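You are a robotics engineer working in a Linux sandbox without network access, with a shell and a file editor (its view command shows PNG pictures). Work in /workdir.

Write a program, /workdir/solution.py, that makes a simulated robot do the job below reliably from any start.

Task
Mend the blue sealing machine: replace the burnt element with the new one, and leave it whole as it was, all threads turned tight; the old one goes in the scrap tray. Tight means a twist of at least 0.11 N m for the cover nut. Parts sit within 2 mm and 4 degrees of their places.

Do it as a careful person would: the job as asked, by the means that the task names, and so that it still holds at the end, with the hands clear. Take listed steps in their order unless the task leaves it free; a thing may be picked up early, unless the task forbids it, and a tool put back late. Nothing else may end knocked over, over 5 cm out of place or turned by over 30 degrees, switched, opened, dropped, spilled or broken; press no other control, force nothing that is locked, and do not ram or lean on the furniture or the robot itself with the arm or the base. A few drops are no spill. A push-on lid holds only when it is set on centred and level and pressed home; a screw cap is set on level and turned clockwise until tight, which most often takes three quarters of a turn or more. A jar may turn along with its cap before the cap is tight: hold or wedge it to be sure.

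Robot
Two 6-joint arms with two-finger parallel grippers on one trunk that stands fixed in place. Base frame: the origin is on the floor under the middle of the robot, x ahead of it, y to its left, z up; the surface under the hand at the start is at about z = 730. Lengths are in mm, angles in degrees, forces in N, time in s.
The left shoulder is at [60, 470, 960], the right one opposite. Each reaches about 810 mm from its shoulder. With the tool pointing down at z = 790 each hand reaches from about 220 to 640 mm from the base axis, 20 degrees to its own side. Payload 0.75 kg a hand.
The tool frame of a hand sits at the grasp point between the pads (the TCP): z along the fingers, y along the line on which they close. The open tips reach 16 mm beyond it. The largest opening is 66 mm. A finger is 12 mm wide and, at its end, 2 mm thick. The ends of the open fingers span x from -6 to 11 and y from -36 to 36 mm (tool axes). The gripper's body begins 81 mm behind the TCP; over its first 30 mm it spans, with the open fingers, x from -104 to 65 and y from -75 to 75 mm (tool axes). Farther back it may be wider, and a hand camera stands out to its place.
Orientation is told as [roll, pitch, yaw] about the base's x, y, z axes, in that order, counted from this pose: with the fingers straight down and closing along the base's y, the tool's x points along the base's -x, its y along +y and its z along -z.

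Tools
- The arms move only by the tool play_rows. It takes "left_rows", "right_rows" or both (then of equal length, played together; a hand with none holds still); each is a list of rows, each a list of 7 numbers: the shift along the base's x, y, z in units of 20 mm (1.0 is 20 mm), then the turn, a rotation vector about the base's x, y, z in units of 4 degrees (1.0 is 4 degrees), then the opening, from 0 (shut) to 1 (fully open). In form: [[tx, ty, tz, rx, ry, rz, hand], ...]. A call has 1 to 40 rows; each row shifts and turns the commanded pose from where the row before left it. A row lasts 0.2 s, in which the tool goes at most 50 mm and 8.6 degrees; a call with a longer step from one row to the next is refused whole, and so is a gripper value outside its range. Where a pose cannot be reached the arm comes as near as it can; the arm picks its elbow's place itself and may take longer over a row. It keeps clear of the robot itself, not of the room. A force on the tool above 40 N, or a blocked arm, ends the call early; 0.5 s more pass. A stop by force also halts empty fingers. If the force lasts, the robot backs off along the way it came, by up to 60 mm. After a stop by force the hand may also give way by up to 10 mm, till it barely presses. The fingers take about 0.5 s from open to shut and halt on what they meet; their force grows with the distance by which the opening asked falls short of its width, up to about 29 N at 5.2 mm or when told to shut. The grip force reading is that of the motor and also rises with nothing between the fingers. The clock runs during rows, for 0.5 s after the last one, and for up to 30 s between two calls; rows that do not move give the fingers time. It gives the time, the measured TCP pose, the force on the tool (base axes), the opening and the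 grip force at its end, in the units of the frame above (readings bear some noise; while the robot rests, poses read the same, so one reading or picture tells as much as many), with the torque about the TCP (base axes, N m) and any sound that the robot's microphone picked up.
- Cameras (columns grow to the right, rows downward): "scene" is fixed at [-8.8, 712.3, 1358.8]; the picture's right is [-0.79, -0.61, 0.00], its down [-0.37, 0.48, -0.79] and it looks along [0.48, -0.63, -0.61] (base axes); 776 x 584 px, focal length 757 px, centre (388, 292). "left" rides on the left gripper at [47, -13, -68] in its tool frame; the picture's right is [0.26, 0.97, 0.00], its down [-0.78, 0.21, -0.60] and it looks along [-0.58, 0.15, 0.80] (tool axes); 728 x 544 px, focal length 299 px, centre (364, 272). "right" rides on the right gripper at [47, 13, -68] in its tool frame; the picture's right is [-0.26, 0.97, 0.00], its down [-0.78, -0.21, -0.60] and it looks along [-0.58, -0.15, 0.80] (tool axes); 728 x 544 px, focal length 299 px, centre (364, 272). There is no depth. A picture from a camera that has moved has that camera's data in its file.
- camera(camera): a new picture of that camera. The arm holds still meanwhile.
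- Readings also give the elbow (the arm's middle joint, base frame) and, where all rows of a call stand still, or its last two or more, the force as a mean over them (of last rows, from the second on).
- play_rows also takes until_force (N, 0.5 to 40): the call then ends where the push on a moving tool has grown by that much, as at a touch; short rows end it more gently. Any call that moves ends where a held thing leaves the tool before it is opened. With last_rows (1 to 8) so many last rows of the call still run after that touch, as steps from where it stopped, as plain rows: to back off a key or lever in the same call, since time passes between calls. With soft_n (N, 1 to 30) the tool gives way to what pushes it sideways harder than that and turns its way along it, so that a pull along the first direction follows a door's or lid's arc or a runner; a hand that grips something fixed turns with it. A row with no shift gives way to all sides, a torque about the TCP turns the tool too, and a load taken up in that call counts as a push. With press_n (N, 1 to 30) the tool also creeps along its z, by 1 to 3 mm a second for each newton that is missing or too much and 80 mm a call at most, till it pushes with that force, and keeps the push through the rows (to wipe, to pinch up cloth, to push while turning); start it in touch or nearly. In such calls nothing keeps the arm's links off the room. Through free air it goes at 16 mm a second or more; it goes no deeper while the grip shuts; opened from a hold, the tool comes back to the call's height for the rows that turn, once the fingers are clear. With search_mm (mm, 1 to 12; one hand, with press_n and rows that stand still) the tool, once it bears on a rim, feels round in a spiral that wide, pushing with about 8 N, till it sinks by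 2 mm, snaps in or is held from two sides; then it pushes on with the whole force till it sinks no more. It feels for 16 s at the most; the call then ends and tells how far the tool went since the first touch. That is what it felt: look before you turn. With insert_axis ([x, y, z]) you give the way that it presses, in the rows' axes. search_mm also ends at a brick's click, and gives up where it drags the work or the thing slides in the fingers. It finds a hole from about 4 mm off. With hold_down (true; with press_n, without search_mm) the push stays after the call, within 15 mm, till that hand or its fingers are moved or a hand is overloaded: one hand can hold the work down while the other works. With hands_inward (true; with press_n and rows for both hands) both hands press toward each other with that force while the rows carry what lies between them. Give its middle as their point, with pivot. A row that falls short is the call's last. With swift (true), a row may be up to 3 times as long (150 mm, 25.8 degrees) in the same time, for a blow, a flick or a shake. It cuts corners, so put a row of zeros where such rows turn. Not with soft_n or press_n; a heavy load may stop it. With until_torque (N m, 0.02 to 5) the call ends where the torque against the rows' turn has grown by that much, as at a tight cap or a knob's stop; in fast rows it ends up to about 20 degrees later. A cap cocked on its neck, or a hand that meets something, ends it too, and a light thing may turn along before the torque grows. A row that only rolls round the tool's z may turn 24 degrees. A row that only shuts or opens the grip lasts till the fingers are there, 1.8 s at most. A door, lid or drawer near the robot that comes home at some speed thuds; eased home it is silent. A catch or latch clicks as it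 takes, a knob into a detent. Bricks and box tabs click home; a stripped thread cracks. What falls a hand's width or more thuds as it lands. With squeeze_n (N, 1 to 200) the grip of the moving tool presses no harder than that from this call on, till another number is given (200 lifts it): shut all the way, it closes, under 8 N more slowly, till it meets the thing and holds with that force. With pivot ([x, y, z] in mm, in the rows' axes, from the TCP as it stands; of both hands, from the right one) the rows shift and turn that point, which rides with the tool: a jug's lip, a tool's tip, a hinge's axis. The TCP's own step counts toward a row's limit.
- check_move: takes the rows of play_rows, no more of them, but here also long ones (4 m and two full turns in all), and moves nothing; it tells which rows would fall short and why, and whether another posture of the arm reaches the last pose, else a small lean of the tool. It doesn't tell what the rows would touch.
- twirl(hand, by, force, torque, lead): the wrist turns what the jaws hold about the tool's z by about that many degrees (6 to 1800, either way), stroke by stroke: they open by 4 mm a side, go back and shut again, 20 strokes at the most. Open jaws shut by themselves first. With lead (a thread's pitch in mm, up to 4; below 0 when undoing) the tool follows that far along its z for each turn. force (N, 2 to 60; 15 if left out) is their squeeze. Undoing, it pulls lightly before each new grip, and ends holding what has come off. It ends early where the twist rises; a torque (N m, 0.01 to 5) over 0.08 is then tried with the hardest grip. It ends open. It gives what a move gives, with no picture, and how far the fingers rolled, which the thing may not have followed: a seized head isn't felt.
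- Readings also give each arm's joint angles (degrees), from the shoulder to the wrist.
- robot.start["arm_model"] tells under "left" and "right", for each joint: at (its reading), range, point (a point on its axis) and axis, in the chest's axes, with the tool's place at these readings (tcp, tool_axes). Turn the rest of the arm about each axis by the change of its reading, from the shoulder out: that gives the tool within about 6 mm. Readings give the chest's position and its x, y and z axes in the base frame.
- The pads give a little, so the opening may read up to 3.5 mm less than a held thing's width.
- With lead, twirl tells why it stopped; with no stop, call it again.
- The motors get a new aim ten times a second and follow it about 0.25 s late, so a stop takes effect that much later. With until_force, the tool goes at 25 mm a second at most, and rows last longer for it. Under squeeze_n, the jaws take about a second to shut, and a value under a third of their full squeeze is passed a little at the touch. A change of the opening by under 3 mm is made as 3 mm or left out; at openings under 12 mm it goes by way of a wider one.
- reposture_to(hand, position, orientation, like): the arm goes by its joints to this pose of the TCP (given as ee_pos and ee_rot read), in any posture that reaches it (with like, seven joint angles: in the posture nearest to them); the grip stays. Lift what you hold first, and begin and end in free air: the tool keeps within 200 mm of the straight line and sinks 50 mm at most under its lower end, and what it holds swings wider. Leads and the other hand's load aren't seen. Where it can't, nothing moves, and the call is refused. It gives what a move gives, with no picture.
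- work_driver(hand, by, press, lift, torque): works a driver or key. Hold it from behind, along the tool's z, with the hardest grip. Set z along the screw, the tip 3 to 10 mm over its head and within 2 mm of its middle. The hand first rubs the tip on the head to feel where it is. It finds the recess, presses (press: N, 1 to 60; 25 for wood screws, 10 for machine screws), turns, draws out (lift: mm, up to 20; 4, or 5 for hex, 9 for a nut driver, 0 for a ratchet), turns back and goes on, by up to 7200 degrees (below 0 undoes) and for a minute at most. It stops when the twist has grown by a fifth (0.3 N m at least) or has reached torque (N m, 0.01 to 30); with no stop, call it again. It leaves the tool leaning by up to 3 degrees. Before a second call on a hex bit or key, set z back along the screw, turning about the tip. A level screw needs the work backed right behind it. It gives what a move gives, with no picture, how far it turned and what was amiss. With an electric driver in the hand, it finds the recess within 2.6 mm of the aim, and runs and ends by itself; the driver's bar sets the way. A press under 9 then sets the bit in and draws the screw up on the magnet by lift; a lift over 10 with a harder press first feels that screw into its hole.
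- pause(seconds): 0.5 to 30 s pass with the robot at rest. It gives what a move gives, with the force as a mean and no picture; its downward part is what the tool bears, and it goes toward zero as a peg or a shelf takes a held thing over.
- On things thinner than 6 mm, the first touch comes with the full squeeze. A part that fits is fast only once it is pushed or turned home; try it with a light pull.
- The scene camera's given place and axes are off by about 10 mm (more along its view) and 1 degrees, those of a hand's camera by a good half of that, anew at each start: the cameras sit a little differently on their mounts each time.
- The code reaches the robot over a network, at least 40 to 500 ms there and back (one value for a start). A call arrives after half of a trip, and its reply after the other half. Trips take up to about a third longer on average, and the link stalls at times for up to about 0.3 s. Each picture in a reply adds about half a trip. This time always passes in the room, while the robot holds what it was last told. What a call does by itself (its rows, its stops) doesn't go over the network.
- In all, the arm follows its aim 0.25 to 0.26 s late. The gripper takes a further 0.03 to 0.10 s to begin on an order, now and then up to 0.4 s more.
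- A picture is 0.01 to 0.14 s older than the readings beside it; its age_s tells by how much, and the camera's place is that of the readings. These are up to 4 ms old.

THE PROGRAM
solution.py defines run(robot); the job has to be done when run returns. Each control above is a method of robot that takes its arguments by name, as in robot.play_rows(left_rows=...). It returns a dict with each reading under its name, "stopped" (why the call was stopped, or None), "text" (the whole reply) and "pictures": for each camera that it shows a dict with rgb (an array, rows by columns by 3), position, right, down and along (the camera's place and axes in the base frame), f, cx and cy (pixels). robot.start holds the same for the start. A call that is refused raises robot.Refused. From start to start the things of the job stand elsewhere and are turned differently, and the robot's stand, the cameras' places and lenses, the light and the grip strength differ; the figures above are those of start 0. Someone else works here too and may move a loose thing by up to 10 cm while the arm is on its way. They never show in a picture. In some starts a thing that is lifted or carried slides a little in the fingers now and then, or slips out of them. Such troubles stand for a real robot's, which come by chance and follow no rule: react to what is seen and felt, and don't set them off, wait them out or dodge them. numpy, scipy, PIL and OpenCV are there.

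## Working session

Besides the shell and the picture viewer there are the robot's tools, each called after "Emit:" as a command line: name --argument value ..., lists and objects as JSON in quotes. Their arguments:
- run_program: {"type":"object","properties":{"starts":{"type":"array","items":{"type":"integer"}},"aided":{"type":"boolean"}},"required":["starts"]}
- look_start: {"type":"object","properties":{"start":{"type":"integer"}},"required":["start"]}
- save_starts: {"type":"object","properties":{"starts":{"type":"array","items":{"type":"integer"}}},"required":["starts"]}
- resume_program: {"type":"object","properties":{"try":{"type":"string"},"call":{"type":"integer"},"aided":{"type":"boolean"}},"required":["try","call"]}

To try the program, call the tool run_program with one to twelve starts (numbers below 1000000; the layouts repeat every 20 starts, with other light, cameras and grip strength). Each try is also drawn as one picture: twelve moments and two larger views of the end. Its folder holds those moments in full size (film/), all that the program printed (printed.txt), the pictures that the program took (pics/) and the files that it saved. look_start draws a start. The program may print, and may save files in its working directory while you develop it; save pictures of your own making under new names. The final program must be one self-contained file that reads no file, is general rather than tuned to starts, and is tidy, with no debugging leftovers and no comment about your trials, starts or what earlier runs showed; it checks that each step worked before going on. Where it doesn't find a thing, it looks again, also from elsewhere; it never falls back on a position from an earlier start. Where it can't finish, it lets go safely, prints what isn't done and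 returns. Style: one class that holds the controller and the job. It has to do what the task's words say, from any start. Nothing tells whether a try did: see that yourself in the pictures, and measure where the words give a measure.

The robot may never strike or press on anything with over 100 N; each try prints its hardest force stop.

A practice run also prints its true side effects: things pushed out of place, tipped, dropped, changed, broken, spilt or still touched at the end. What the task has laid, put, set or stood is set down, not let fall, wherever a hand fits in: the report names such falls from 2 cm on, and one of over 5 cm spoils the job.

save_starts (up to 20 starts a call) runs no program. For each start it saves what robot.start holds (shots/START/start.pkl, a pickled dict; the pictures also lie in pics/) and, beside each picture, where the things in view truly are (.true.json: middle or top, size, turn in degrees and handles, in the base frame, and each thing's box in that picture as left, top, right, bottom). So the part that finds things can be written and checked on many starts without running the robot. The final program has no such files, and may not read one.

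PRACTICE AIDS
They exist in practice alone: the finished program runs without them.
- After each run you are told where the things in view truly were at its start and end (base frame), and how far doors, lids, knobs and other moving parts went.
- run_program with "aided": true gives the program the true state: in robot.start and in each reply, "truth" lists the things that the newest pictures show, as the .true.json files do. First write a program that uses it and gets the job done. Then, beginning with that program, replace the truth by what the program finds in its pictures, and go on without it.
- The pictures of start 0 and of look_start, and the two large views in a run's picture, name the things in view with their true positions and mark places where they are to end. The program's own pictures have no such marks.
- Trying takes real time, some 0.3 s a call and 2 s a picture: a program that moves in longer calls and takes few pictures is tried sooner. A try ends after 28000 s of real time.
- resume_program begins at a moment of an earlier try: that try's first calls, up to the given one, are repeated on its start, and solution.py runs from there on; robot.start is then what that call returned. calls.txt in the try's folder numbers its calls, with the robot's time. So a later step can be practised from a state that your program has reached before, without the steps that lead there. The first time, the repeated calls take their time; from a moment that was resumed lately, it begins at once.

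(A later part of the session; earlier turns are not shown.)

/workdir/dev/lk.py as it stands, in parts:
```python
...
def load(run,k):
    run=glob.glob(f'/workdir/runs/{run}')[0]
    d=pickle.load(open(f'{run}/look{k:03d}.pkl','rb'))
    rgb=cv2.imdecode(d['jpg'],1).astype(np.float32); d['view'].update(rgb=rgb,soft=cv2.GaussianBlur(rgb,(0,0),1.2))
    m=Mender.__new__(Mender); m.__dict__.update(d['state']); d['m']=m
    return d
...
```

View /workdir/runs/071_start414/film.png

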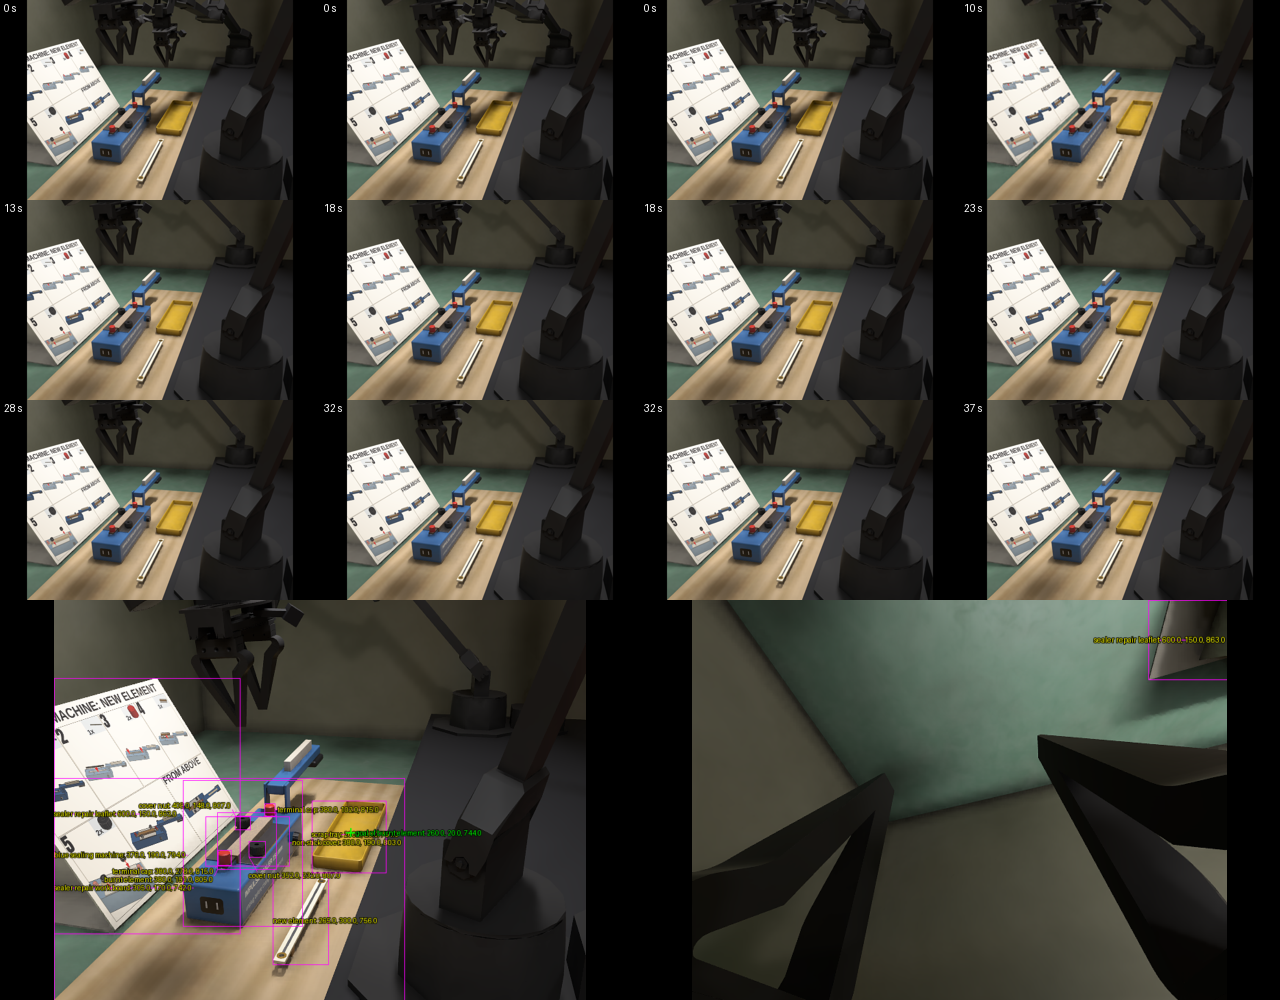

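```bash
cd /workdir; awk '/checkpoint fit_cover/,/MISHAP/' runs/071_start430/log.txt | awk '/\[537\]/,/\[566\]/' | cut -c1-215; python3 - <<'EOF'
import pickle
for k in (1,2):
    d=pickle.load(open(f'/workdir/runs/071_start414/mishap{k}.pkl','rb'))['state']
    print({k:v for k,v in d['now'].items() if 'joint' in k or 'pos' in k or 'rot' in k or 'elbow' in k}, d['rest'])
EOF
```

```text
      . [537] t=1158.2 p=[-29.    41.48  86.99] yaw=-149.7 tilt=[-0.15  0.01] F=[0.1, 1.4, 0.7] M=[-0.13, 0.03, -0.01] w=30.0 g=0.1 lag=[-0.38 -0.67  0.31  0.28 -0.19 -0.27]
      . [538] t=1160.2 p=[-29.09  41.78  86.88] yaw=-149.7 tilt=[-0.15  0.01] F=[-1.9, -1.5, 0.8] M=[-0.01, 0.01, 0.11] w=21.1 g=6.9 lag=[-0.42 -0.7   0.35  0.28 -0.2  -0.31]
      . [539] t=1161.7 p=[-28.11  41.89  84.23] yaw=-149.4 tilt=[ 0.17 -0.14] F=[-5.8, -1.8, 7.4] M=[0.05, 0.14, -0.09] w=21.1 g=7.3 lag=[-0.64  0.2   0.16 -0.63 -0.28  0.07]
      . [540] t=1166.2 p=[-28.56  41.56  79.39] yaw=-122.7 tilt=[ 0.67 -0.5 ] F=[-5.6, -3.7, 1.9] M=[0.1, -0.15, 0.17] w=21.1 g=7.5 lag=[-0.89 -0.11 -0.32  0.05  0.61  0.22]
      . [541] t=1167.7 p=[-28.56  41.59  79.31] yaw=-122.6 tilt=[ 0.87 -0.74] F=[-1.9, -0.6, 6.4] M=[-0.01, 0.17, 0.03] w=21.2 g=7.7 lag=[-0.13 -0.03  0.03  0.36 -0.03 -0.2 ]
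      . [542] t=1169.7 p=[-31.13  43.52  78.98] yaw=-122.5 tilt=[ 0.61 -0.58] F=[-0.5, 0.8, 0.7] M=[0.01, 0.13, -0.06] w=29.8 g=0.2 lag=[-0.39 -0.02 -0.05  0.02 -0.02 -0.2 ]
      . [543] t=1172.2 p=[-30.01  43.4   74.56] yaw=0.8 tilt=[1.2  0.23] F=[1.2, 2.9, 1.7] M=[0.09, 0.05, -0.13] w=30.0 g=0.2 lag=[-0.21 -0.04 -1.01 -0.18  1.86 -0.49]
look 124 [544] board:0.72/151[ 0.34 -0.16 -0.18] sealer:0.72/151[-0.63 -0.02 -0.12] cover:0.99/39[0.5 0.3 0.2] nut 1:0.75/77[-0.02 -0.33]
   rise 2.97 [] []
      . [545] t=1176.7 p=[-32.91  61.71  78.3 ] yaw=-152.2 tilt=[0.91 2.63] F=[0.1, 12.2, -5.0] M=[0.7, -0.3, -2.23] w=32.6 g=5.1 lag=[-1.35 -0.67  0.84 -2.1   2.18 -4.28]
      . [546] t=1178.3 p=[-35.74  51.81  79.88] yaw=-148.3 tilt=[-0.16  0.23] F=[8.1, 26.1, -10.5] M=[1.29, -1.4, -2.53] w=33.3 g=7.4 lag=[-2.67 -1.78  1.28 -2.42  2.91 -4.45]
      . [547] t=1179.8 p=[-37.41  44.69  81.04] yaw=-147.4 tilt=[-0.62 -0.58] F=[6.9, 26.6, -15.4] M=[1.32, -1.14, -2.0] w=33.3 g=8.0 lag=[-1.39 -1.31  0.03 -0.5   0.46  0.32]
      . [548] t=1181.3 p=[-37.41  40.02  82.94] yaw=-147.4 tilt=[-1.45 -1.5 ] F=[-4.8, 16.8, -15.7] M=[0.95, -0.75, -1.34] w=33.4 g=7.8 lag=[-1.02 -1.31 -0.28 -0.43 -1.18  1.57]
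      . [549] t=1182.8 p=[-37.01  39.91  83.04] yaw=-147.6 tilt=[-1.43 -1.35] F=[-5.4, 14.6, -15.3] M=[0.33, -0.32, -0.8] w=33.1 g=7.3 lag=[-0.94 -1.26 -0.47 -0.3  -1.68  1.79]
      . [550] t=1184.2 p=[-32.65  38.3   83.87] yaw=-148.7 tilt=[-1.16 -0.66] F=[-6.0, 15.2, -12.3] M=[0.18, 0.14, -0.51] w=32.8 g=6.2 lag=[-0.32 -1.1  -0.77 -0.84 -1.06  1.46]
      . [551] t=1185.7 p=[-30.95  37.49  84.39] yaw=-149.3 tilt=[-0.92 -0.83] F=[-13.4, 5.7, -15.0] M=[0.31, 0.08, -0.23] w=32.8 g=6.6 lag=[ 0.2  -1.13 -0.67 -0.51 -1.16  0.8 ]
      . [552] t=1190.0 p=[  7.82   9.99 101.26] yaw=-152.6 tilt=[ 2.95 -0.52] F=[0.1, -1.4, -3.1] M=[0.07, -0.04, -0.12] w=0.0 g=19.8 lag=[4.7  0.77 0.08 2.22 0.58 0.62]
      . [553] t=1191.6 p=[ 44.86 -23.63 106.57] yaw=-155.6 tilt=[ 6.   -1.44] F=[-4.9, -2.7, -3.0] M=[0.07, -0.01, -0.11] w=0.0 g=19.3 lag=[4.23 0.48 1.15 2.   0.36 0.62]
      . [554] t=1196.1 p=[ 49.79 -25.17 105.22] yaw=-129.6 tilt=[5.82 0.34] F=[10.5, 5.7, -2.7] M=[-0.02, 0.06, 0.07] w=0.0 g=19.4 lag=[5.35 0.35 1.14 0.1  1.5  2.6 ]
      . [555] t=1197.8 p=[ 81.97 -55.01 114.35] yaw=-132.2 tilt=[7.86 1.12] F=[-6.5, -2.0, -1.9] M=[-0.1, 0.04, -0.08] w=0.0 g=19.6 lag=[ 4.78 -0.07  1.86 -0.12  0.62  2.36]
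      . [556] t=1199.9 p=[ 82.07 -55.01 114.56] yaw=-132.2 tilt=[7.92 1.2 ] F=[0.4, 0.2, -0.4] M=[0.01, 0.0, -0.05] w=30.0 g=0.1 lag=[ 4.8  -0.01  1.79 -0.16  0.73  2.39]
      . [557] t=1201.9 p=[ 86.15 -52.03 134.55] yaw=-131.8 tilt=[8.44 1.81] F=[-0.2, -0.2, -5.1] M=[0.03, -0.05, -0.09] w=30.0 g=0.1 lag=[ 4.84 -0.98  2.08 -0.13  0.9   2.15]
      . [558] t=1204.4 p=[ 85.96 -48.75 147.58] yaw=-13.8 tilt=[6.55 2.47] F=[-8.8, -2.7, 0.8] M=[0.01, 0.04, -0.1] w=30.0 g=0.1 lag=[ 0.69 -1.14  3.86 -1.96 -4.1   1.76]
look 125 [559] board:0.00/51[0. 0. 0.] sealer:0.00/51[0. 0. 0.] cover:0.00/13[0. 0. 0.] nut 1:0.00/0[0. 0.]
      . [560] t=1208.6 p=[ 13.58  -3.69 137.57] yaw=0.1 tilt=[-0.34 -0.52] F=[9.1, 7.3, -2.1] M=[0.03, -0.09, -0.08] w=66.0 g=0.0 lag=[ 1.2  -2.16  4.12 -1.24 -3.68  1.49]
look 126 [561] board:0.00/360[-0.13  0.03 -0.08] sealer:0.00/360[-4.12 -1.77  0.62] cover:0.00/125[0. 0. 0.]
spot 127 [561] sealer in board of 0 0.00 False
      . [562] t=1212.1 p=[ 10.72  -1.58 218.53] yaw=0.0 tilt=[-0.4  -0.46] F=[0.8, -0.1, -4.8] M=[0.01, -0.12, 0.07] w=66.0 g=0.1 lag=[ 0.57 -1.26  0.24 -0.32 -0.9   1.03]
spot 128 [563] sealer in board of 2 0.10 [110.55  25.1    0.  ] yaw 13.2 tilt 0.0
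      . [564] t=1220.2 p=[ -3.71  10.4  222.66] yaw=110.2 tilt=[-1.31 -0.46] F=[2.0, 1.0, -2.0] M=[-0.1, 0.01, -0.06] w=66.0 g=0.1 lag=[ 0.51 -1.84  2.67 -0.82 -2.75  0.13]
spot 129 [565] sealer in board of 2 0.15 [70.   12.29  0.  ] yaw -6.7 tilt 0.0
      . [567] t=1234.1 p=[ -4.04  -4.66 221.88] yaw=-109.8 tilt=[-0.71 -0.42] F=[8.0, 6.7, 0.1] M=[-0.01, -0.05, 0.12] w=66.0 g=0.0 lag=[-0.47 -1.88  2.56 -0.07 -2.12  0.4 ]
spot 130 [568] sealer in board of 2 0.21 [-85.89 -26.75  -0.  ] yaw 15.6 tilt 0.0
      . [569] t=1242.3 p=[-153.95   39.22  222.04] yaw=0.3 tilt=[-0.02 -0.01] F=[5.9, 7.2, 0.2] M=[-0.08, 0.11, 0.02] w=66.0 g=0.0 lag=[ 0.21 -0.74  0.8  -0.08 -0.7   0.29]
spot 131 [570] sealer in board of 2 0.17 [-42.16 128.51  -0.  ] yaw -43.4 tilt 0.0
      . [571] t=1247.2 p=[-57.44 160.09 215.23] yaw=0.4 tilt=[-0.58 -0.41] F=[-10.5, -14.7, -3.5] M=[0.08, -0.04, -0.12] w=66.0 g=0.0 lag=[-0.3   0.14 -0.48 -0.39 -0.1   0.11]
spot 132 [572] sealer in board of 2 0.18 [25.71 34.11 -0.  ] yaw -27.8 tilt 0.0
      . [573] t=1256.3 p=[ -99.19 -330.78  225.89] yaw=0.6 tilt=[ 1.02 -0.37] F=[2.9, 1.2, -0.4] M=[-0.07, -0.06, -0.08] w=66.0 g=0.1 lag=[-0.34  0.19  0.3  -0.14 -0.35  0.27]
spot 133 [574] sealer in board of 2 0.06 [ -61.97 -158.27   -0.  ] yaw 27.8 tilt 0.0
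      . [575] t=1264.6 p=[-79.31  60.32 217.87] yaw=-0.4 tilt=[-0.18  0.18] F=[-5.5, -8.1, -2.0] M=[0.07, -0.09, 0.15] w=66.0 g=0.1 lag=[ 0.24  0.25 -0.51 -0.21  0.25  0.4 ]
spot 134 [576] sealer in board of 2 0.12 [-18.54  89.4   -0.  ] yaw -46.7 tilt 0.0
      . [577] t=1270.1 p=[ -98.55 -129.01  224.39] yaw=0.6 tilt=[ 0.41 -0.1 ] F=[5.7, 5.3, 1.3] M=[-0.01, -0.1, -0.07] w=66.0 g=0.0 lag=[-0.39 -0.7   0.91 -0.14 -0.56  0.08]
spot 135 [578] sealer in board of 2 0.15 [-134.67  147.7     0.  ] yaw 20.9 tilt 0.0
      . [579] t=1276.9 p=[-128.05  201.58  214.66] yaw=-0.4 tilt=[-0.34 -0.39] F=[-5.7, -11.3, -2.7] M=[-0.07, 0.02, 0.1] w=66.0 g=0.1 lag=[ 0.15  0.46 -1.19 -0.09  0.46  0.26]
spot 136 [580] sealer in board of 2 0.19 [-20.23 109.94   0.  ] yaw -61.9 tilt 0.0
      . [581] t=1282.9 p=[ 44.8   69.09 218.7 ] yaw=-0.2 tilt=[-0.19 -0.24] F=[-14.7, -11.5, -4.2] M=[0.08, -0.07, -0.08] w=66.0 g=0.0 lag=[-0.31  0.51 -0.9  -0.31  0.32 -0.41]
spot 137 [582] sealer in board of 2 0.16 [65.98 23.94 -0.  ] yaw -0.4 tilt 0.0
      . [583] t=1288.9 p=[  80.88 -147.73  223.07] yaw=0.5 tilt=[-0.15  0.12] F=[11.4, 5.5, 1.2] M=[-0.06, 0.09, -0.11] w=66.0 g=0.0 lag=[-0.46 -1.1   1.24 -0.31 -0.8  -0.04]
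spot 138 [584] sealer in board of 2 0.13 [ 28.08 -11.36  -0.  ] yaw -25.7 tilt 0.0
== MISHAP tighten ('nut 1',) RuntimeError('the sealer was not found') locate <- see_nut <- see_nut <- stroke <- tighten <- wrapped
{'left_ee_pos': [305.7, 354.1, 1034.9], 'left_ee_rot': [0.5, 1.1, -0.1], 'left_joint angles': [25.3, -15.4, 0.0, 111.2, 0.0, 85.5, 25.2], 'left_elbow': [39.9, 479.0, 1265.0], 'right_ee_pos': [569.1, -441.7, 1091.0], 'right_ee_rot': [0.5, -1.4, 0.6], 'right_joint angles': [3.0, 50.5, 0.0, 1.2, 0.6, 126.9, 2.7], 'right_elbow': [329.0, -456.0, 1104.9], 'chest position': [0.1, -0.0, 960.0], "right joints allow a turn about the tool's z of": [0.0, 0.0]} [6.681e+01 6.094e+01 8.710e+00 1.100e-01 1.126e+02 6.625e+01]
{'left_ee_pos': [305.8, 354.1, 1035.0], 'left_ee_rot': [0.5, 1.1, -0.1], 'left_joint angles': [25.3, -15.4, 0.0, 111.2, 0.0, 85.5, 25.2], 'left_elbow': [39.9, 479.0, 1265.0], 'right_ee_pos': [570.7, -441.8, 1091.4], 'right_ee_rot': [0.5, -1.7, 0.5], 'right_joint angles': [3.0, 49.8, 0.0, 2.7, 0.6, 125.8, 2.7], 'right_elbow': [326.9, -456.1, 1108.0], 'chest position': [0.1, -0.0, 960.0], "right joints allow a turn about the tool's z of": [170.0, -170.0]} [6.681e+01 6.094e+01 8.710e+00 1.100e-01 1.126e+02 6.625e+01]
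```

Emit:
save_starts --starts '[414,394,434,314]'

```text
shots/414: start.pkl, pics/000_scene.true.json, pics/000_right.true.json, pics/000_left.true.json
shots/394: start.pkl, pics/000_scene.true.json, pics/000_right.true.json, pics/000_left.true.json
shots/434: start.pkl, pics/000_scene.true.json, pics/000_right.true.json, pics/000_left.true.json
shots/314: start.pkl, pics/000_scene.true.json, pics/000_right.true.json, pics/000_left.true.json
```

```bash
cd /workdir; ls dev/old; for v in $(ls dev/old); do f=dev/old/$v/job.py; [ -f $f ] && echo "$v $(grep -c 'FRICTION + 0.2' $f)"; done; f=$(for v in $(ls -tr dev/old); do grep -l 'FRICTION + 0.2' dev/old/$v/job.py 2>/dev/null; done | head -1); grep -n -B8 -A6 'FRICTION + 0.2' $f | cut -c1-170; python3 - <<'EOF'
import pickle,glob
for f in sorted(glob.glob('/workdir/shots/*/start.pkl'),key=lambda f:int(f.split('/')[-2])):
    s=pickle.load(open(f,'rb'))
    print(f.split('/')[-2],[int(v) for v in s['left_ee_pos']],int(s['left_joint angles'][3]),[int(v) for v in s['right_ee_pos']],int(s['right_joint angles'][3]),end=' | ')
EOF
```

```text
ba.py
ba1.py
base0.py
c10a
c10b
c11a
c12a
c12b
c12c
c5
c6
c7a
c8a
c9a
crop.py
debug.py
fingerfit.py
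job.py
job_ctx3.py
kin.py
m1.py
model.py
mont.py
tools.py
vis.py
zoom.py
c10a 1
c10b 1
c11a 1
c12a 1
c12b 1
c12c 1
c5 1
c6 1
c7a 1
c8a 1
c9a 1
150-                angles = self.angles_for(between(start, pose, share), path[-1])
151-                path.append(np.r_[angles[:5], first[5] + share * (end[5] - first[5])])
152-            start = pose
153-        return path[1:]
154-
155-    def move(self, *poses, pace=25.0):
156-        """A move through free air."""
157-        stopped = self.follow(self.path_through(poses, pace))
158:        self.aim = self.angles + SAG + np.clip(self.aim - self.angles - SAG, -FRICTION - 0.2, FRICTION + 0.2)
159-        if stopped:
160-            raise RuntimeError(f"a move was stopped: {stopped}")
161-
162-    def reach(self, pose, pace=3.0, **options):
163-        """A move that may meet something: the soft joints then press by what is left of the way."""
164-        return self.follow(self.path_through([pose], pace), **options)
0 [321, 407, 1093] 100 [394, -469, 1034] 99 | 1 [319, 454, 1079] 105 [394, -470, 1034] 99 | 2 [339, 401, 1065] 103 [284, 32, 970] 33 | 3 [317, 480, 1013] 117 [285, 23, 970] 40 | 4 [410, 419, 1090] 84 [286, 18, 970] 43 | 5 [378, 396, 1097] 88 [394, -469, 1033] 99 | 6 [346, 416, 1069] 101 [350, 0, 970] 32 | 7 [353, -10, 960] 20 [322, -351, 1055] 104 | 8 [350, 28, 971] 48 [339, -309, 1035] 101 | 9 [303, 417, 1097] 103 [350, 7, 970] 24 | 10 [287, -14, 971] 45 [417, -416, 1015] 96 | 11 [363, 392, 1011] 107 [394, -470, 1033] 99 | 12 [330, 415, 1069] 104 [409, -558, 958] 104 | 13 [349, 442, 1061] 103 [285, 23, 970] 40 | 14 [288, 389, 1037] 115 [282, 45, 970] 19 | 15 [362, 411, 1017] 107 [350, 7, 970] 24 | 16 [363, 384, 995] 109 [287, 8, 1035] 25 | 17 [307, 469, 1013] 119 [284, 26, 970] 38 | 18 [351, 21, 970] 45 [384, -436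, 1004] 105 | 19 [287, 28, 1052] 44 [376, -409, 1043] 100 | 314 [334, 460, 1020] 113 [282, 45, 970] 19 | 394 [390, 438, 1043] 98 [394, -470, 1034] 99 | 414 [306, 353, 1034] 111 [282, 49, 958] 8 | 434 [249, 369, 1084] 110 [284, 35, 970] 31 | 
```

```bash
cd /workdir; cat dev/job.py | sed -n 1,420p
```

```text
class Mender:
    """Replaces the sealer's element with one arm, guided by that arm's hand camera.

    Poses form a tree: each body has a pose in its carrier, which is the board, the sealer or the tool.
    A lost part has no carrier; its pose tells where on the board it was last.
    """

    def __init__(self, robot):
        self.robot = robot
        self.now = dict(robot.start)
        self.hand = None
        self.opening = 66.0
        self.replies = ""
        self.todo = list(STEPS)
        self.rooms = {}
        self.source = None
        self.absent = set()
        self.tried = []
        self.offsets = np.zeros(6)
        self.gains = np.ones(3, np.float32)
        self.level = np.eye(4)
        self.poses = {"board": np.eye(4), "sealer": np.eye(4)}
        self.carriers = {"sealer": "board", "camera": "tool", **dict.fromkeys(FINGERS, "tool")}
        for name in (*NUTS, *CAPS, "cover", OLD):
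            self.poses[name], self.carriers[name] = HOMES[name], "sealer"

    # ---- where things are ----

    def layout(self, steps=None):
        """The poses of the tool and of all bodies in the board's frame, each after its trial step."""
        steps = steps or {}
        local = {name: pose @ nudge(steps[name]) if name in steps else pose for name, pose in self.poses.items()}
        tool = self.forward(self.angles + self.offsets + steps.get("joints", 0))[0]
        placed = {"board": np.eye(4), "tool": inverse(local["board"]) @ tool}
        for name, carrier in self.carriers.items():
            placed[name] = placed[carrier] @ local[name]
        return placed

    def where(self, name):
        return self.layout()[name]

    def attach(self, name, carrier, pose=None):
        pose = self.where(name) if pose is None else pose
        self.poses[name], self.carriers[name] = inverse(self.where(carrier)) @ pose, carrier

    def lose(self, name):
        self.poses[name] = self.where(name)
        del self.carriers[name]

    def bodies(self):
        return [name for name in self.carriers if name != "camera"]

    def holding(self):
        return next((name for name in HOMES if self.carriers.get(name) == "tool"), None)

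    def over(self, point, yaw=0.0):
        """The tool pointing down at a point of the sealer's frame."""
        return self.where("sealer") @ upright(point, yaw)

    def off_home(self, name):
        """How far a part is from its place on the sealer."""
        return (inverse(self.where("sealer")) @ self.where(name))[:3, 3] - HOMES[name][:3, 3]

    def lies(self, name):
        """Whether a part lies flat on the bare board."""
        return abs(self.where(name)[2, 3]) < 3 and tilt_of(self.where(name)) < 3

    def standing(self, but):
        """The solid shapes on the board with their poses, but for those of one body."""
        layout = self.layout()
        return [(shape, layout[name]) for name in self.bodies() if name != but and self.carriers[name] != "tool"
                for shape in SHAPES[kind(name)] if shape["hides"]]

    def ground(self, places, but=None, margin=0.0):
        """The height of what stands on the board at places, or within a margin of them."""
        heights = np.zeros(places.shape[:-1])
        for shape, pose in self.standing(but):
            axes = turn((0, 0, yaw_of(pose)))
            corners, turned = apply(pose, shape["corners"]) @ axes, places[..., :2] @ axes[:2, :2]
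            within = (turned > corners.min(0)[:2] - margin) & (turned < corners.max(0)[:2] + margin)
            heights = np.maximum(heights, within.all(-1) * corners[:, 2].max())
        return heights

    def clearance(self, pose, name):
        """The least distance between other things and the hand when it comes to a pose to grip a part."""
        points = apply(pose, hand_points(GRIPS[kind(name)][2]))
        return min((apply(inverse(place), points) @ shape["planes"][:, :3].T + shape["planes"][:, 3]).max(1).min()
                   for shape, place in self.standing(name))

    def safe_height(self, route):
        """The least height of the tool at which the hand and its load pass over everything along a route."""
        held = self.holding()
        points = np.vstack([hand_points(66)[::3], hand_points(20)[::3]])
        if held:
            points = np.vstack([points, apply(self.poses[held], rim(*half_size(held), 0))])
        poses = [between(a, b, share) for a, b in zip(route, route[1:]) for share in np.linspace(0, 1, 25)]
        places = np.array([apply(raised(pose, -pose[2, 3]), points) for pose in poses])
        return max((self.ground(places, margin=15) - places[..., 2]).max() + 15, TRAVEL_Z)

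    # ---- the arm ----

    def use_hand(self, hand):
        """Makes this the working arm, with its own model and camera."""
        self.hand, self.spin = hand, 1 if hand == "left" else -1
        model = self.robot.start["arm_model"][hand]
        chest = np.array(self.robot.start["chest position"])
        self.rest = np.array(model["at"])[JOINTS]
        self.ranges = np.array(model["range"])[JOINTS]
        self.pivots = np.array(model["point"])[JOINTS] + chest
        self.axes = unit(np.array(model["axis"])[JOINTS])
        self.home = frame(model["tcp"] + chest, Rotation.from_matrix(np.array(model["tool_axes"]).T).as_matrix())
        mount = Rotation.from_euler("ZYX", (90 - 14.85 * self.spin, 0, -36.62), degrees=True)
        self.poses["camera"] = frame((47.5, -12.5 * self.spin, -68), mount.as_matrix())
        self.read()
        self.aim, self.lag = self.angles + SAG, STILL

    def forward(self, angles):
        """The tool's pose in the base frame at these joint angles, and the joints' axes and pivots."""
        pose, axes, pivots = np.eye(4), [], []
        for axis, pivot, rotation in zip(self.axes, self.pivots, turn(self.axes * (angles - self.rest)[:, None])):
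            axes.append(pose[:3, :3] @ axis)
            pivots.append(apply(pose, pivot))
            pose = pose @ frame(pivot - rotation @ pivot, rotation)
        return pose @ self.home, np.array(axes), np.array(pivots)

    def jacobian(self, angles):
        pose, axes, pivots = self.forward(angles)
        return np.vstack([np.radians(np.cross(axes, pose[:3, 3] - pivots).T), axes.T])

    def solve(self, pose, angles):
        for _ in range(60):
            change = np.linalg.solve(self.jacobian(angles), gap(self.forward(angles)[0], pose))
            angles = angles + change * min(1, 15 / max(np.abs(change).max(), 1e-9))
            if np.abs(change).max() < 1e-4:
                return angles
        raise RuntimeError("a pose is out of reach")

    def angles_for(self, pose, near):
        """The joint readings at which the tool truly has this pose on the board."""
        angles = self.solve(self.poses["board"] @ pose, near + self.offsets) - self.offsets
        return angles - WRIST * 360 * np.round(angles[5] / 360)

    def reachable(self, pose):
        """Whether the arm can take a pose with its joints off their stops."""
        try:
            angles = self.angles_for(pose, self.angles * (1 - WRIST))
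        except RuntimeError:
            return False
        return bool((abs(angles - self.ranges.mean(1)) < np.ptp(self.ranges, axis=1) / 2 - SPARE).all())

    def radius(self, places):
        """Level distance of places on the board from the shoulder."""
        return np.linalg.norm(places[..., :2] - apply(inverse(self.poses["board"]), self.pivots[0])[:2], axis=-1)

    def within_reach(self, pose):
        shoulder = apply(inverse(self.poses["board"]), self.pivots[0])
        radius = self.radius(pose[:3, 3])
        return frame((pose[:3, 3] - shoulder) * (1, 1, 0) * (np.clip(radius, *REACH) / radius - 1)) @ pose

    def lifted(self, pose, height):
        """A pose at a height at least, and nearer the shoulder if it is out of reach there."""
        pose = raised(pose, max(height - pose[2, 3], 0))
        return pose if self.reachable(pose) else self.within_reach(pose)

    def sense(self, reading):
        return self.now[f"{self.hand}_{reading}"]

    def read(self):
        axes = Rotation.from_euler("xyz", self.sense("ee_rot"), degrees=True).as_matrix() @ DOWN
        self.angles = self.solve(frame(self.sense("ee_pos"), axes), np.array(self.sense("joint angles"))[JOINTS])
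        for finger, side in FINGERS.items():
            self.poses[finger] = frame((0, side * self.sense("width") / 2, 0))

    def steer(self, aims, rest=2, **options):
        """Commands these joint angles, a row each; tells why the robot stopped, if it did."""
        steps = []
        for last, aim in zip([self.aim, *aims], aims):
            step = gap(self.forward(last)[0], self.forward(aim)[0])
            widest = 23 if np.array_equal(last[:5], aim[:5]) else 8.2
            count = int(max(np.linalg.norm(step[:3]) / 48, np.linalg.norm(step[3:]) / widest)) + 1
            steps += [step / count] * count
        rows = [[*(step / (20, 20, 20, 4, 4, 4)).tolist(), self.opening / 66] for step in steps + [STILL] * rest]
        bias, self.aim = self.aim - self.angles - self.lag, [self.aim, *aims][-1]
        for first in range(0, len(rows), 40):
            self.now.update(self.robot.play_rows(**{self.hand + "_rows": rows[first:first + 40]}, **options))
            self.replies += self.now["text"]
            self.read()
            if self.now["stopped"]:
                self.aim, bias = self.angles, SAG
                break
        self.lag = np.clip(self.aim - self.angles - bias, -FRICTION, FRICTION)
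        return self.now["stopped"]

    def follow(self, path, **options):
        """Drives the joints along a path, leading each one by its dead band."""
        bias, lag, aims = self.aim - self.angles - self.lag, self.lag, []
        for last, angles in zip([self.angles, *path], path):
            change = angles - last
            lag = lag + (np.sign(change) * FRICTION - lag) * np.minimum(np.abs(change) / 0.06, 1)
            aims.append(angles + bias + lag)
        stopped = self.steer(aims, **options)
        if not stopped:
            self.lag = np.clip(lag + path[-1] - self.angles, -FRICTION, FRICTION)
        return stopped

    def path_through(self, poses, pace):
        """Joint angles for straight moves of the tool through poses, at most about pace mm a row."""
        path, start = [self.angles], self.where("tool")
        for pose in poses:
            first = end = path[-1]
            for share in (0.25, 0.5, 0.75, 1.0):
                end = self.angles_for(between(start, pose, share), end)
            if abs(end[5]) > 172:
                end[5] = np.sign(end[5]) * 172
            step = gap(start, pose)
            swing = abs(end[0] - first[0]) + abs(end[5] - first[5]) + np.linalg.norm(step[3:5])
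            count = int(np.ceil(1.4 * max(np.linalg.norm(step[:3]) / pace, swing / 6.5, 0.1)))
            for t in np.arange(1, count + 1) / count:
                share = t - np.sin(2 * np.pi * t) / (4 * np.pi)
                angles = self.angles_for(between(start, pose, share), path[-1])
                path.append(np.r_[angles[:5], first[5] + share * (end[5] - first[5])])
            start = pose
        return path[1:]

    def move(self, *poses, pace=25.0):
        """A move through free air."""
        stopped = self.follow(self.path_through(poses, pace))
        self.aim = self.angles + SAG + np.clip(self.aim - self.angles - SAG, -FRICTION - 0.2, FRICTION + 0.2)
        if stopped:
            raise RuntimeError(f"a move was {stopped}")
        if self.sense("contact_force")[2] > 12:
            raise RuntimeError("something is in the way")
        if np.linalg.norm(gap(self.where("tool"), poses[-1])[:3]) > 30:
            raise RuntimeError("a move fell short")

    def reach(self, pose, pace=3.0, **options):
        """A move that may meet something: the soft joints then press by what is left of the way."""
        return self.follow(self.path_through([pose], pace), **options)

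    def press(self, force, aside=(0, 0)):
        """Leads the joints so that the tool pushes down, and aside, with about these forces; 0 lets it rest."""
        push = self.poses["board"][:3, :3] @ (*aside, -force)
        lead = push @ self.jacobian(self.angles)[:3] * np.degrees(1) ** 2 / 1000 / STIFFNESS
        self.steer([self.angles + SAG + lead])
        self.lag = np.clip(self.aim - self.angles - SAG, -FRICTION, FRICTION)

    def roll(self, by, pace=22.0, **options):
        """Turns the wrist alone; above 0 is anticlockwise from above."""
        count = int(np.ceil(abs(by) / pace))
        return self.steer([self.aim + WRIST * self.spin * by * (k + 1) / count for k in range(count)], **options)

    def settle(self, pose, within=(1, 1, 1), tries=4):
        """Moves again and again until the tool is at a pose, to within so many mm along its own axes."""
        for _ in range(tries):
            miss = gap(np.eye(4), inverse(pose) @ self.where("tool"))
            if (np.abs(miss) < (*within, 0.8, 0.8, 0.8)).all():
                return
            self.move(pose)

    def travel(self, pose, opening=None):
        """Goes up, across by the lowest clear route, and down to a pose."""
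        start = self.where("tool")
        if np.linalg.norm(gap(start, pose) * (1, 1, 0, 1, 1, 1)) < 12 and opening is None:
            return self.move(pose)
        corners = [self.within_reach(frame((a[0, 3], b[1, 3], 0), between(start, pose, 0.5)[:3, :3]))
                   for a, b in ((start, pose), (pose, start))]
        route = min([[start, pose], *([start, corner, pose] for corner in corners)], key=self.safe_height)
        height = self.safe_height(route)
        route = [self.lifted(stop, height) for stop in route]
        if opening is not None and opening != self.opening:
            if start[2, 3] < height - 15:
                self.move(route[0])
            self.opening = opening
        self.move(*route, pose)

    def grip(self, opening, squeeze=None):
        self.opening = opening
        self.steer([], rest=3, **({"squeeze_n": squeeze} if squeeze else {}))

    # ---- seeing ----

    def picture(self, camera=None):
        camera = camera or self.hand
        picture = self.robot.camera(camera=camera)["pictures"][camera]
        axes = Rotation.from_matrix(np.array([picture[key] for key in ("right", "down", "along")]).T).as_matrix()
        rgb = picture["rgb"].astype(np.float32) * self.gains
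        return {"rgb": rgb, "soft": cv2.GaussianBlur(rgb, (0, 0), 1.2), "pose": frame(picture["position"], axes),
                "f": picture["f"], "centre": np.array([picture["cx"], picture["cy"]]) - 0.5,
                "size": np.array(rgb.shape[1::-1])}

    def owner(self, name, doubts):
        """The doubted pose that a body's outline tells about, if any."""
        if name in doubts:
            return name
        if name in FINGERS:
            return "camera" if "camera" in doubts else None
        return "sealer" if self.carriers[name] == "sealer" and "sealer" in doubts else None

    def shapes(self, name, wanted):
        """A body's shapes; those whose outlines are not wanted, or are covered, only hide others."""
        mounted = {part for part, carrier in self.carriers.items() if carrier == "sealer"}
        if name != "sealer" and name not in mounted:
            mounted = set()
        return [shape if wanted and not mounted.intersection(shape["under"]) else {**shape, "colour": None}
                for shape in SHAPES[kind(name)]]

    def fit_view(self, view, doubts, covariance=None, reaches=(6, 4, 3)):
        """Steps for the doubted poses that fit a hand picture, their covariance, and outlines expected and found."""
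        names = self.bodies()
        owners = [self.owner(name, doubts) for name in names]
        bodies = [self.shapes(name, owner) for name, owner in zip(names, owners)]

        def poses(x, which=names):
            layout = self.layout(dict(zip(doubts, x.reshape(-1, 6))))
            back = inverse(layout["camera"])
            return [back @ layout[name] for name in which]

        start = np.zeros((len(doubts), 6))
        for index, name in enumerate(doubts):
            if name in names:
                placed = poses(start)
                scene = [(shape, pose) for body, pose in zip(bodies, placed) for shape in body]
                own = [(shape, pose) for body, pose, owner in zip(bodies, placed, owners) if owner == name
                       for shape in body if shape["colour"]]
                start[index] = best_step(view, own, scene, placed[names.index(name)], doubts[name])
        if covariance is None:
            covariance = np.diag(np.maximum(np.ravel(list(doubts.values())), 1e-3) ** 2)
        x, covariance, expected, found = fit(view, bodies, poses, start.ravel(), covariance, reaches)
        return dict(zip(doubts, x.reshape(-1, 6))), covariance, dict(zip(doubts, zip(expected, found)))

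    def look(self, name="sealer", doubt=None, view=None, least=0.45):
        """Corrects the pose of a body from a hand picture, and tells whether so much of its outline shows.

        The sealer's pose is corrected with it, unless the body lies apart on the board.
        Bodies that should show and do not are noted as absent.
        """
        usual = HELD if self.carriers[name] == "tool" else ASKEW if tilt_of(self.poses[name]) > 2 else LOOSE
        loose = {"cover": PLAY} if self.carriers.get("cover") == "sealer" and name != "cover" else {}
        doubts = {"board": LEVEL, "sealer": SLID, **loose, name: doubt or usual.get(kind(name), LOOSE[kind(name)])}
        self.poses["board"] = self.level
        steps, _, outlines = self.fit_view(view or self.picture(), doubts)
        bodies = {name} if self.carriers[name] == "board" else {name, "sealer"}
        shown = {body for body in bodies if share_found(*outlines[body]) > (least if body == name else 0.45)}
        self.absent = {body for body in bodies - shown if outlines[body][0].sum() > 12}
        if outlines["sealer"][1].sum() < 50:
            shown.discard("sealer")
        for body in shown.union(["board"] if shown else [], loose if "sealer" in shown else []):
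            self.poses[body] = self.poses[body] @ nudge(steps[body])
        return name in shown

    def free_of_twin(self, name, places):
        """Whether a part could be at these places without being where its like is known to be."""
        if TWINS.get(name) not in self.carriers:
            return True
        return np.linalg.norm(places - self.where(TWINS[name])[:3, 3], axis=-1) > 1.7 * half_size(name)[0]

    def rests(self, name):
        """Whether a loose part is borne by what stands under it, neither sunk into that nor in the air."""
        points = apply(self.where(name), dots((0,), np.linspace(-1, 1, 9) * half_size(name)[1], 0))
        return abs((points[:, 2] - self.ground(points, name)).min()) < 18

    def best_fit(self, name, carrier, poses, doubt, view):
        """Fits a body to a picture from each of some poses; gives the best share of outline and that pose."""
        kept, results = (dict(self.poses), dict(self.carriers)), [(0.0, None)]
        for pose in poses:
            self.poses[name], self.carriers[name] = pose, carrier
            for scale, reaches in ((1, (14, 10, 6, 4)), (0.5, (6, 4, 3))):
                steps, _, outlines = self.fit_view(view, {name: np.array(doubt) * scale}, reaches=reaches)
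                self.poses[name] = self.poses[name] @ nudge(steps[name])
            if carrier == "tool" or name not in HOMES or (self.rests(name) and
                                                          self.free_of_twin(name, self.where(name)[:3, 3])):
                results.append((share_found(*outlines[name], max(half_size(name)[1], 12)), self.poses[name]))
        self.poses, self.carriers = kept
        return max(results, key=lambda result: result[0])

    def scorer(self, view, marks):
        layout = self.layout()
        screens = [(shape, inverse(layout["camera"]) @ layout[name]) for name in self.bodies()
                   if self.carriers[name] == "tool" for shape in SHAPES[kind(name)] if shape["hides"]]
        return mark_scorer(view, layout["camera"], marks, screens)

    def spot(self, name, view, centre, radius):
        """Seeks a loose thing round a place, by its colours and then its outline; gives that share and its pose."""
        colours = self.scorer(view, MARKS[kind(name)])

        def score(guesses):
            allowed = (self.radius(guesses) < REACH[1] + 60) & (guesses[:, 2] > -3)
            return colours(guesses) * allowed * self.free_of_twin(name, guesses[:, :3])

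        yaw, swing = (yaw_of(self.where(name)), 45) if name == "sealer" else (0, 0 if kind(name) in ROUND else 90)
        guesses = scatter((*centre[:2], 0, 0, 0, yaw), (radius, radius, 0, 0, 0, swing), int(radius * 400))
        if name in HOMES:
            guesses[:, 2] = self.ground(guesses, name)
        share, pose = 0.0, None
        for rise, doubt in LYING[kind(name)]:
            strides = np.multiply(doubt, (1, 1, doubt[3] > 0, 1, 1, 1))
            best = climb(score, guesses + (0, 0, rise, 0, 0, 0), strides, 4 if doubt[3] else 2)
            found = self.best_fit(name, "board", [guessed(g) for g, merit in zip(*best) if merit > 0.55], doubt, view)
            if found[0] > share + 0.03:
                share, pose = found
        if share and tilt_of(pose) < 3:
            pose, floor = flat(pose[:3, 3], yaw_of(pose)), self.ground(pose[:3, 3], name) if name in HOMES else 0
            if pose[2, 3] < floor + 5 and floor < 10:
                pose[2, 3] = floor
        return share, pose

    def view_from(self, place, height, yaw=0.0):
        """A picture from above a place on the board; empty fingers are opened for it."""
        pose = self.within_reach(flat((*place[:2], 0), yaw_of(self.where("sealer")) + yaw) @ upright((10, 0, 0)))
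        self.travel(raised(pose, max(height, self.safe_height([pose, pose]))), None if self.holding() else 66.0)
        return self.picture()

    def lookouts(self):
        return apply(self.where("sealer"), [(x, y, 0) for x, y in LOOKOUTS])

    def confirm(self, name, pose):
        """Looks closely at where a loose thing should be, and takes its pose if it is there or near."""
        height = 190 if name == "tray" else max(TRAVEL_Z, pose[2, 3] + 120)
```

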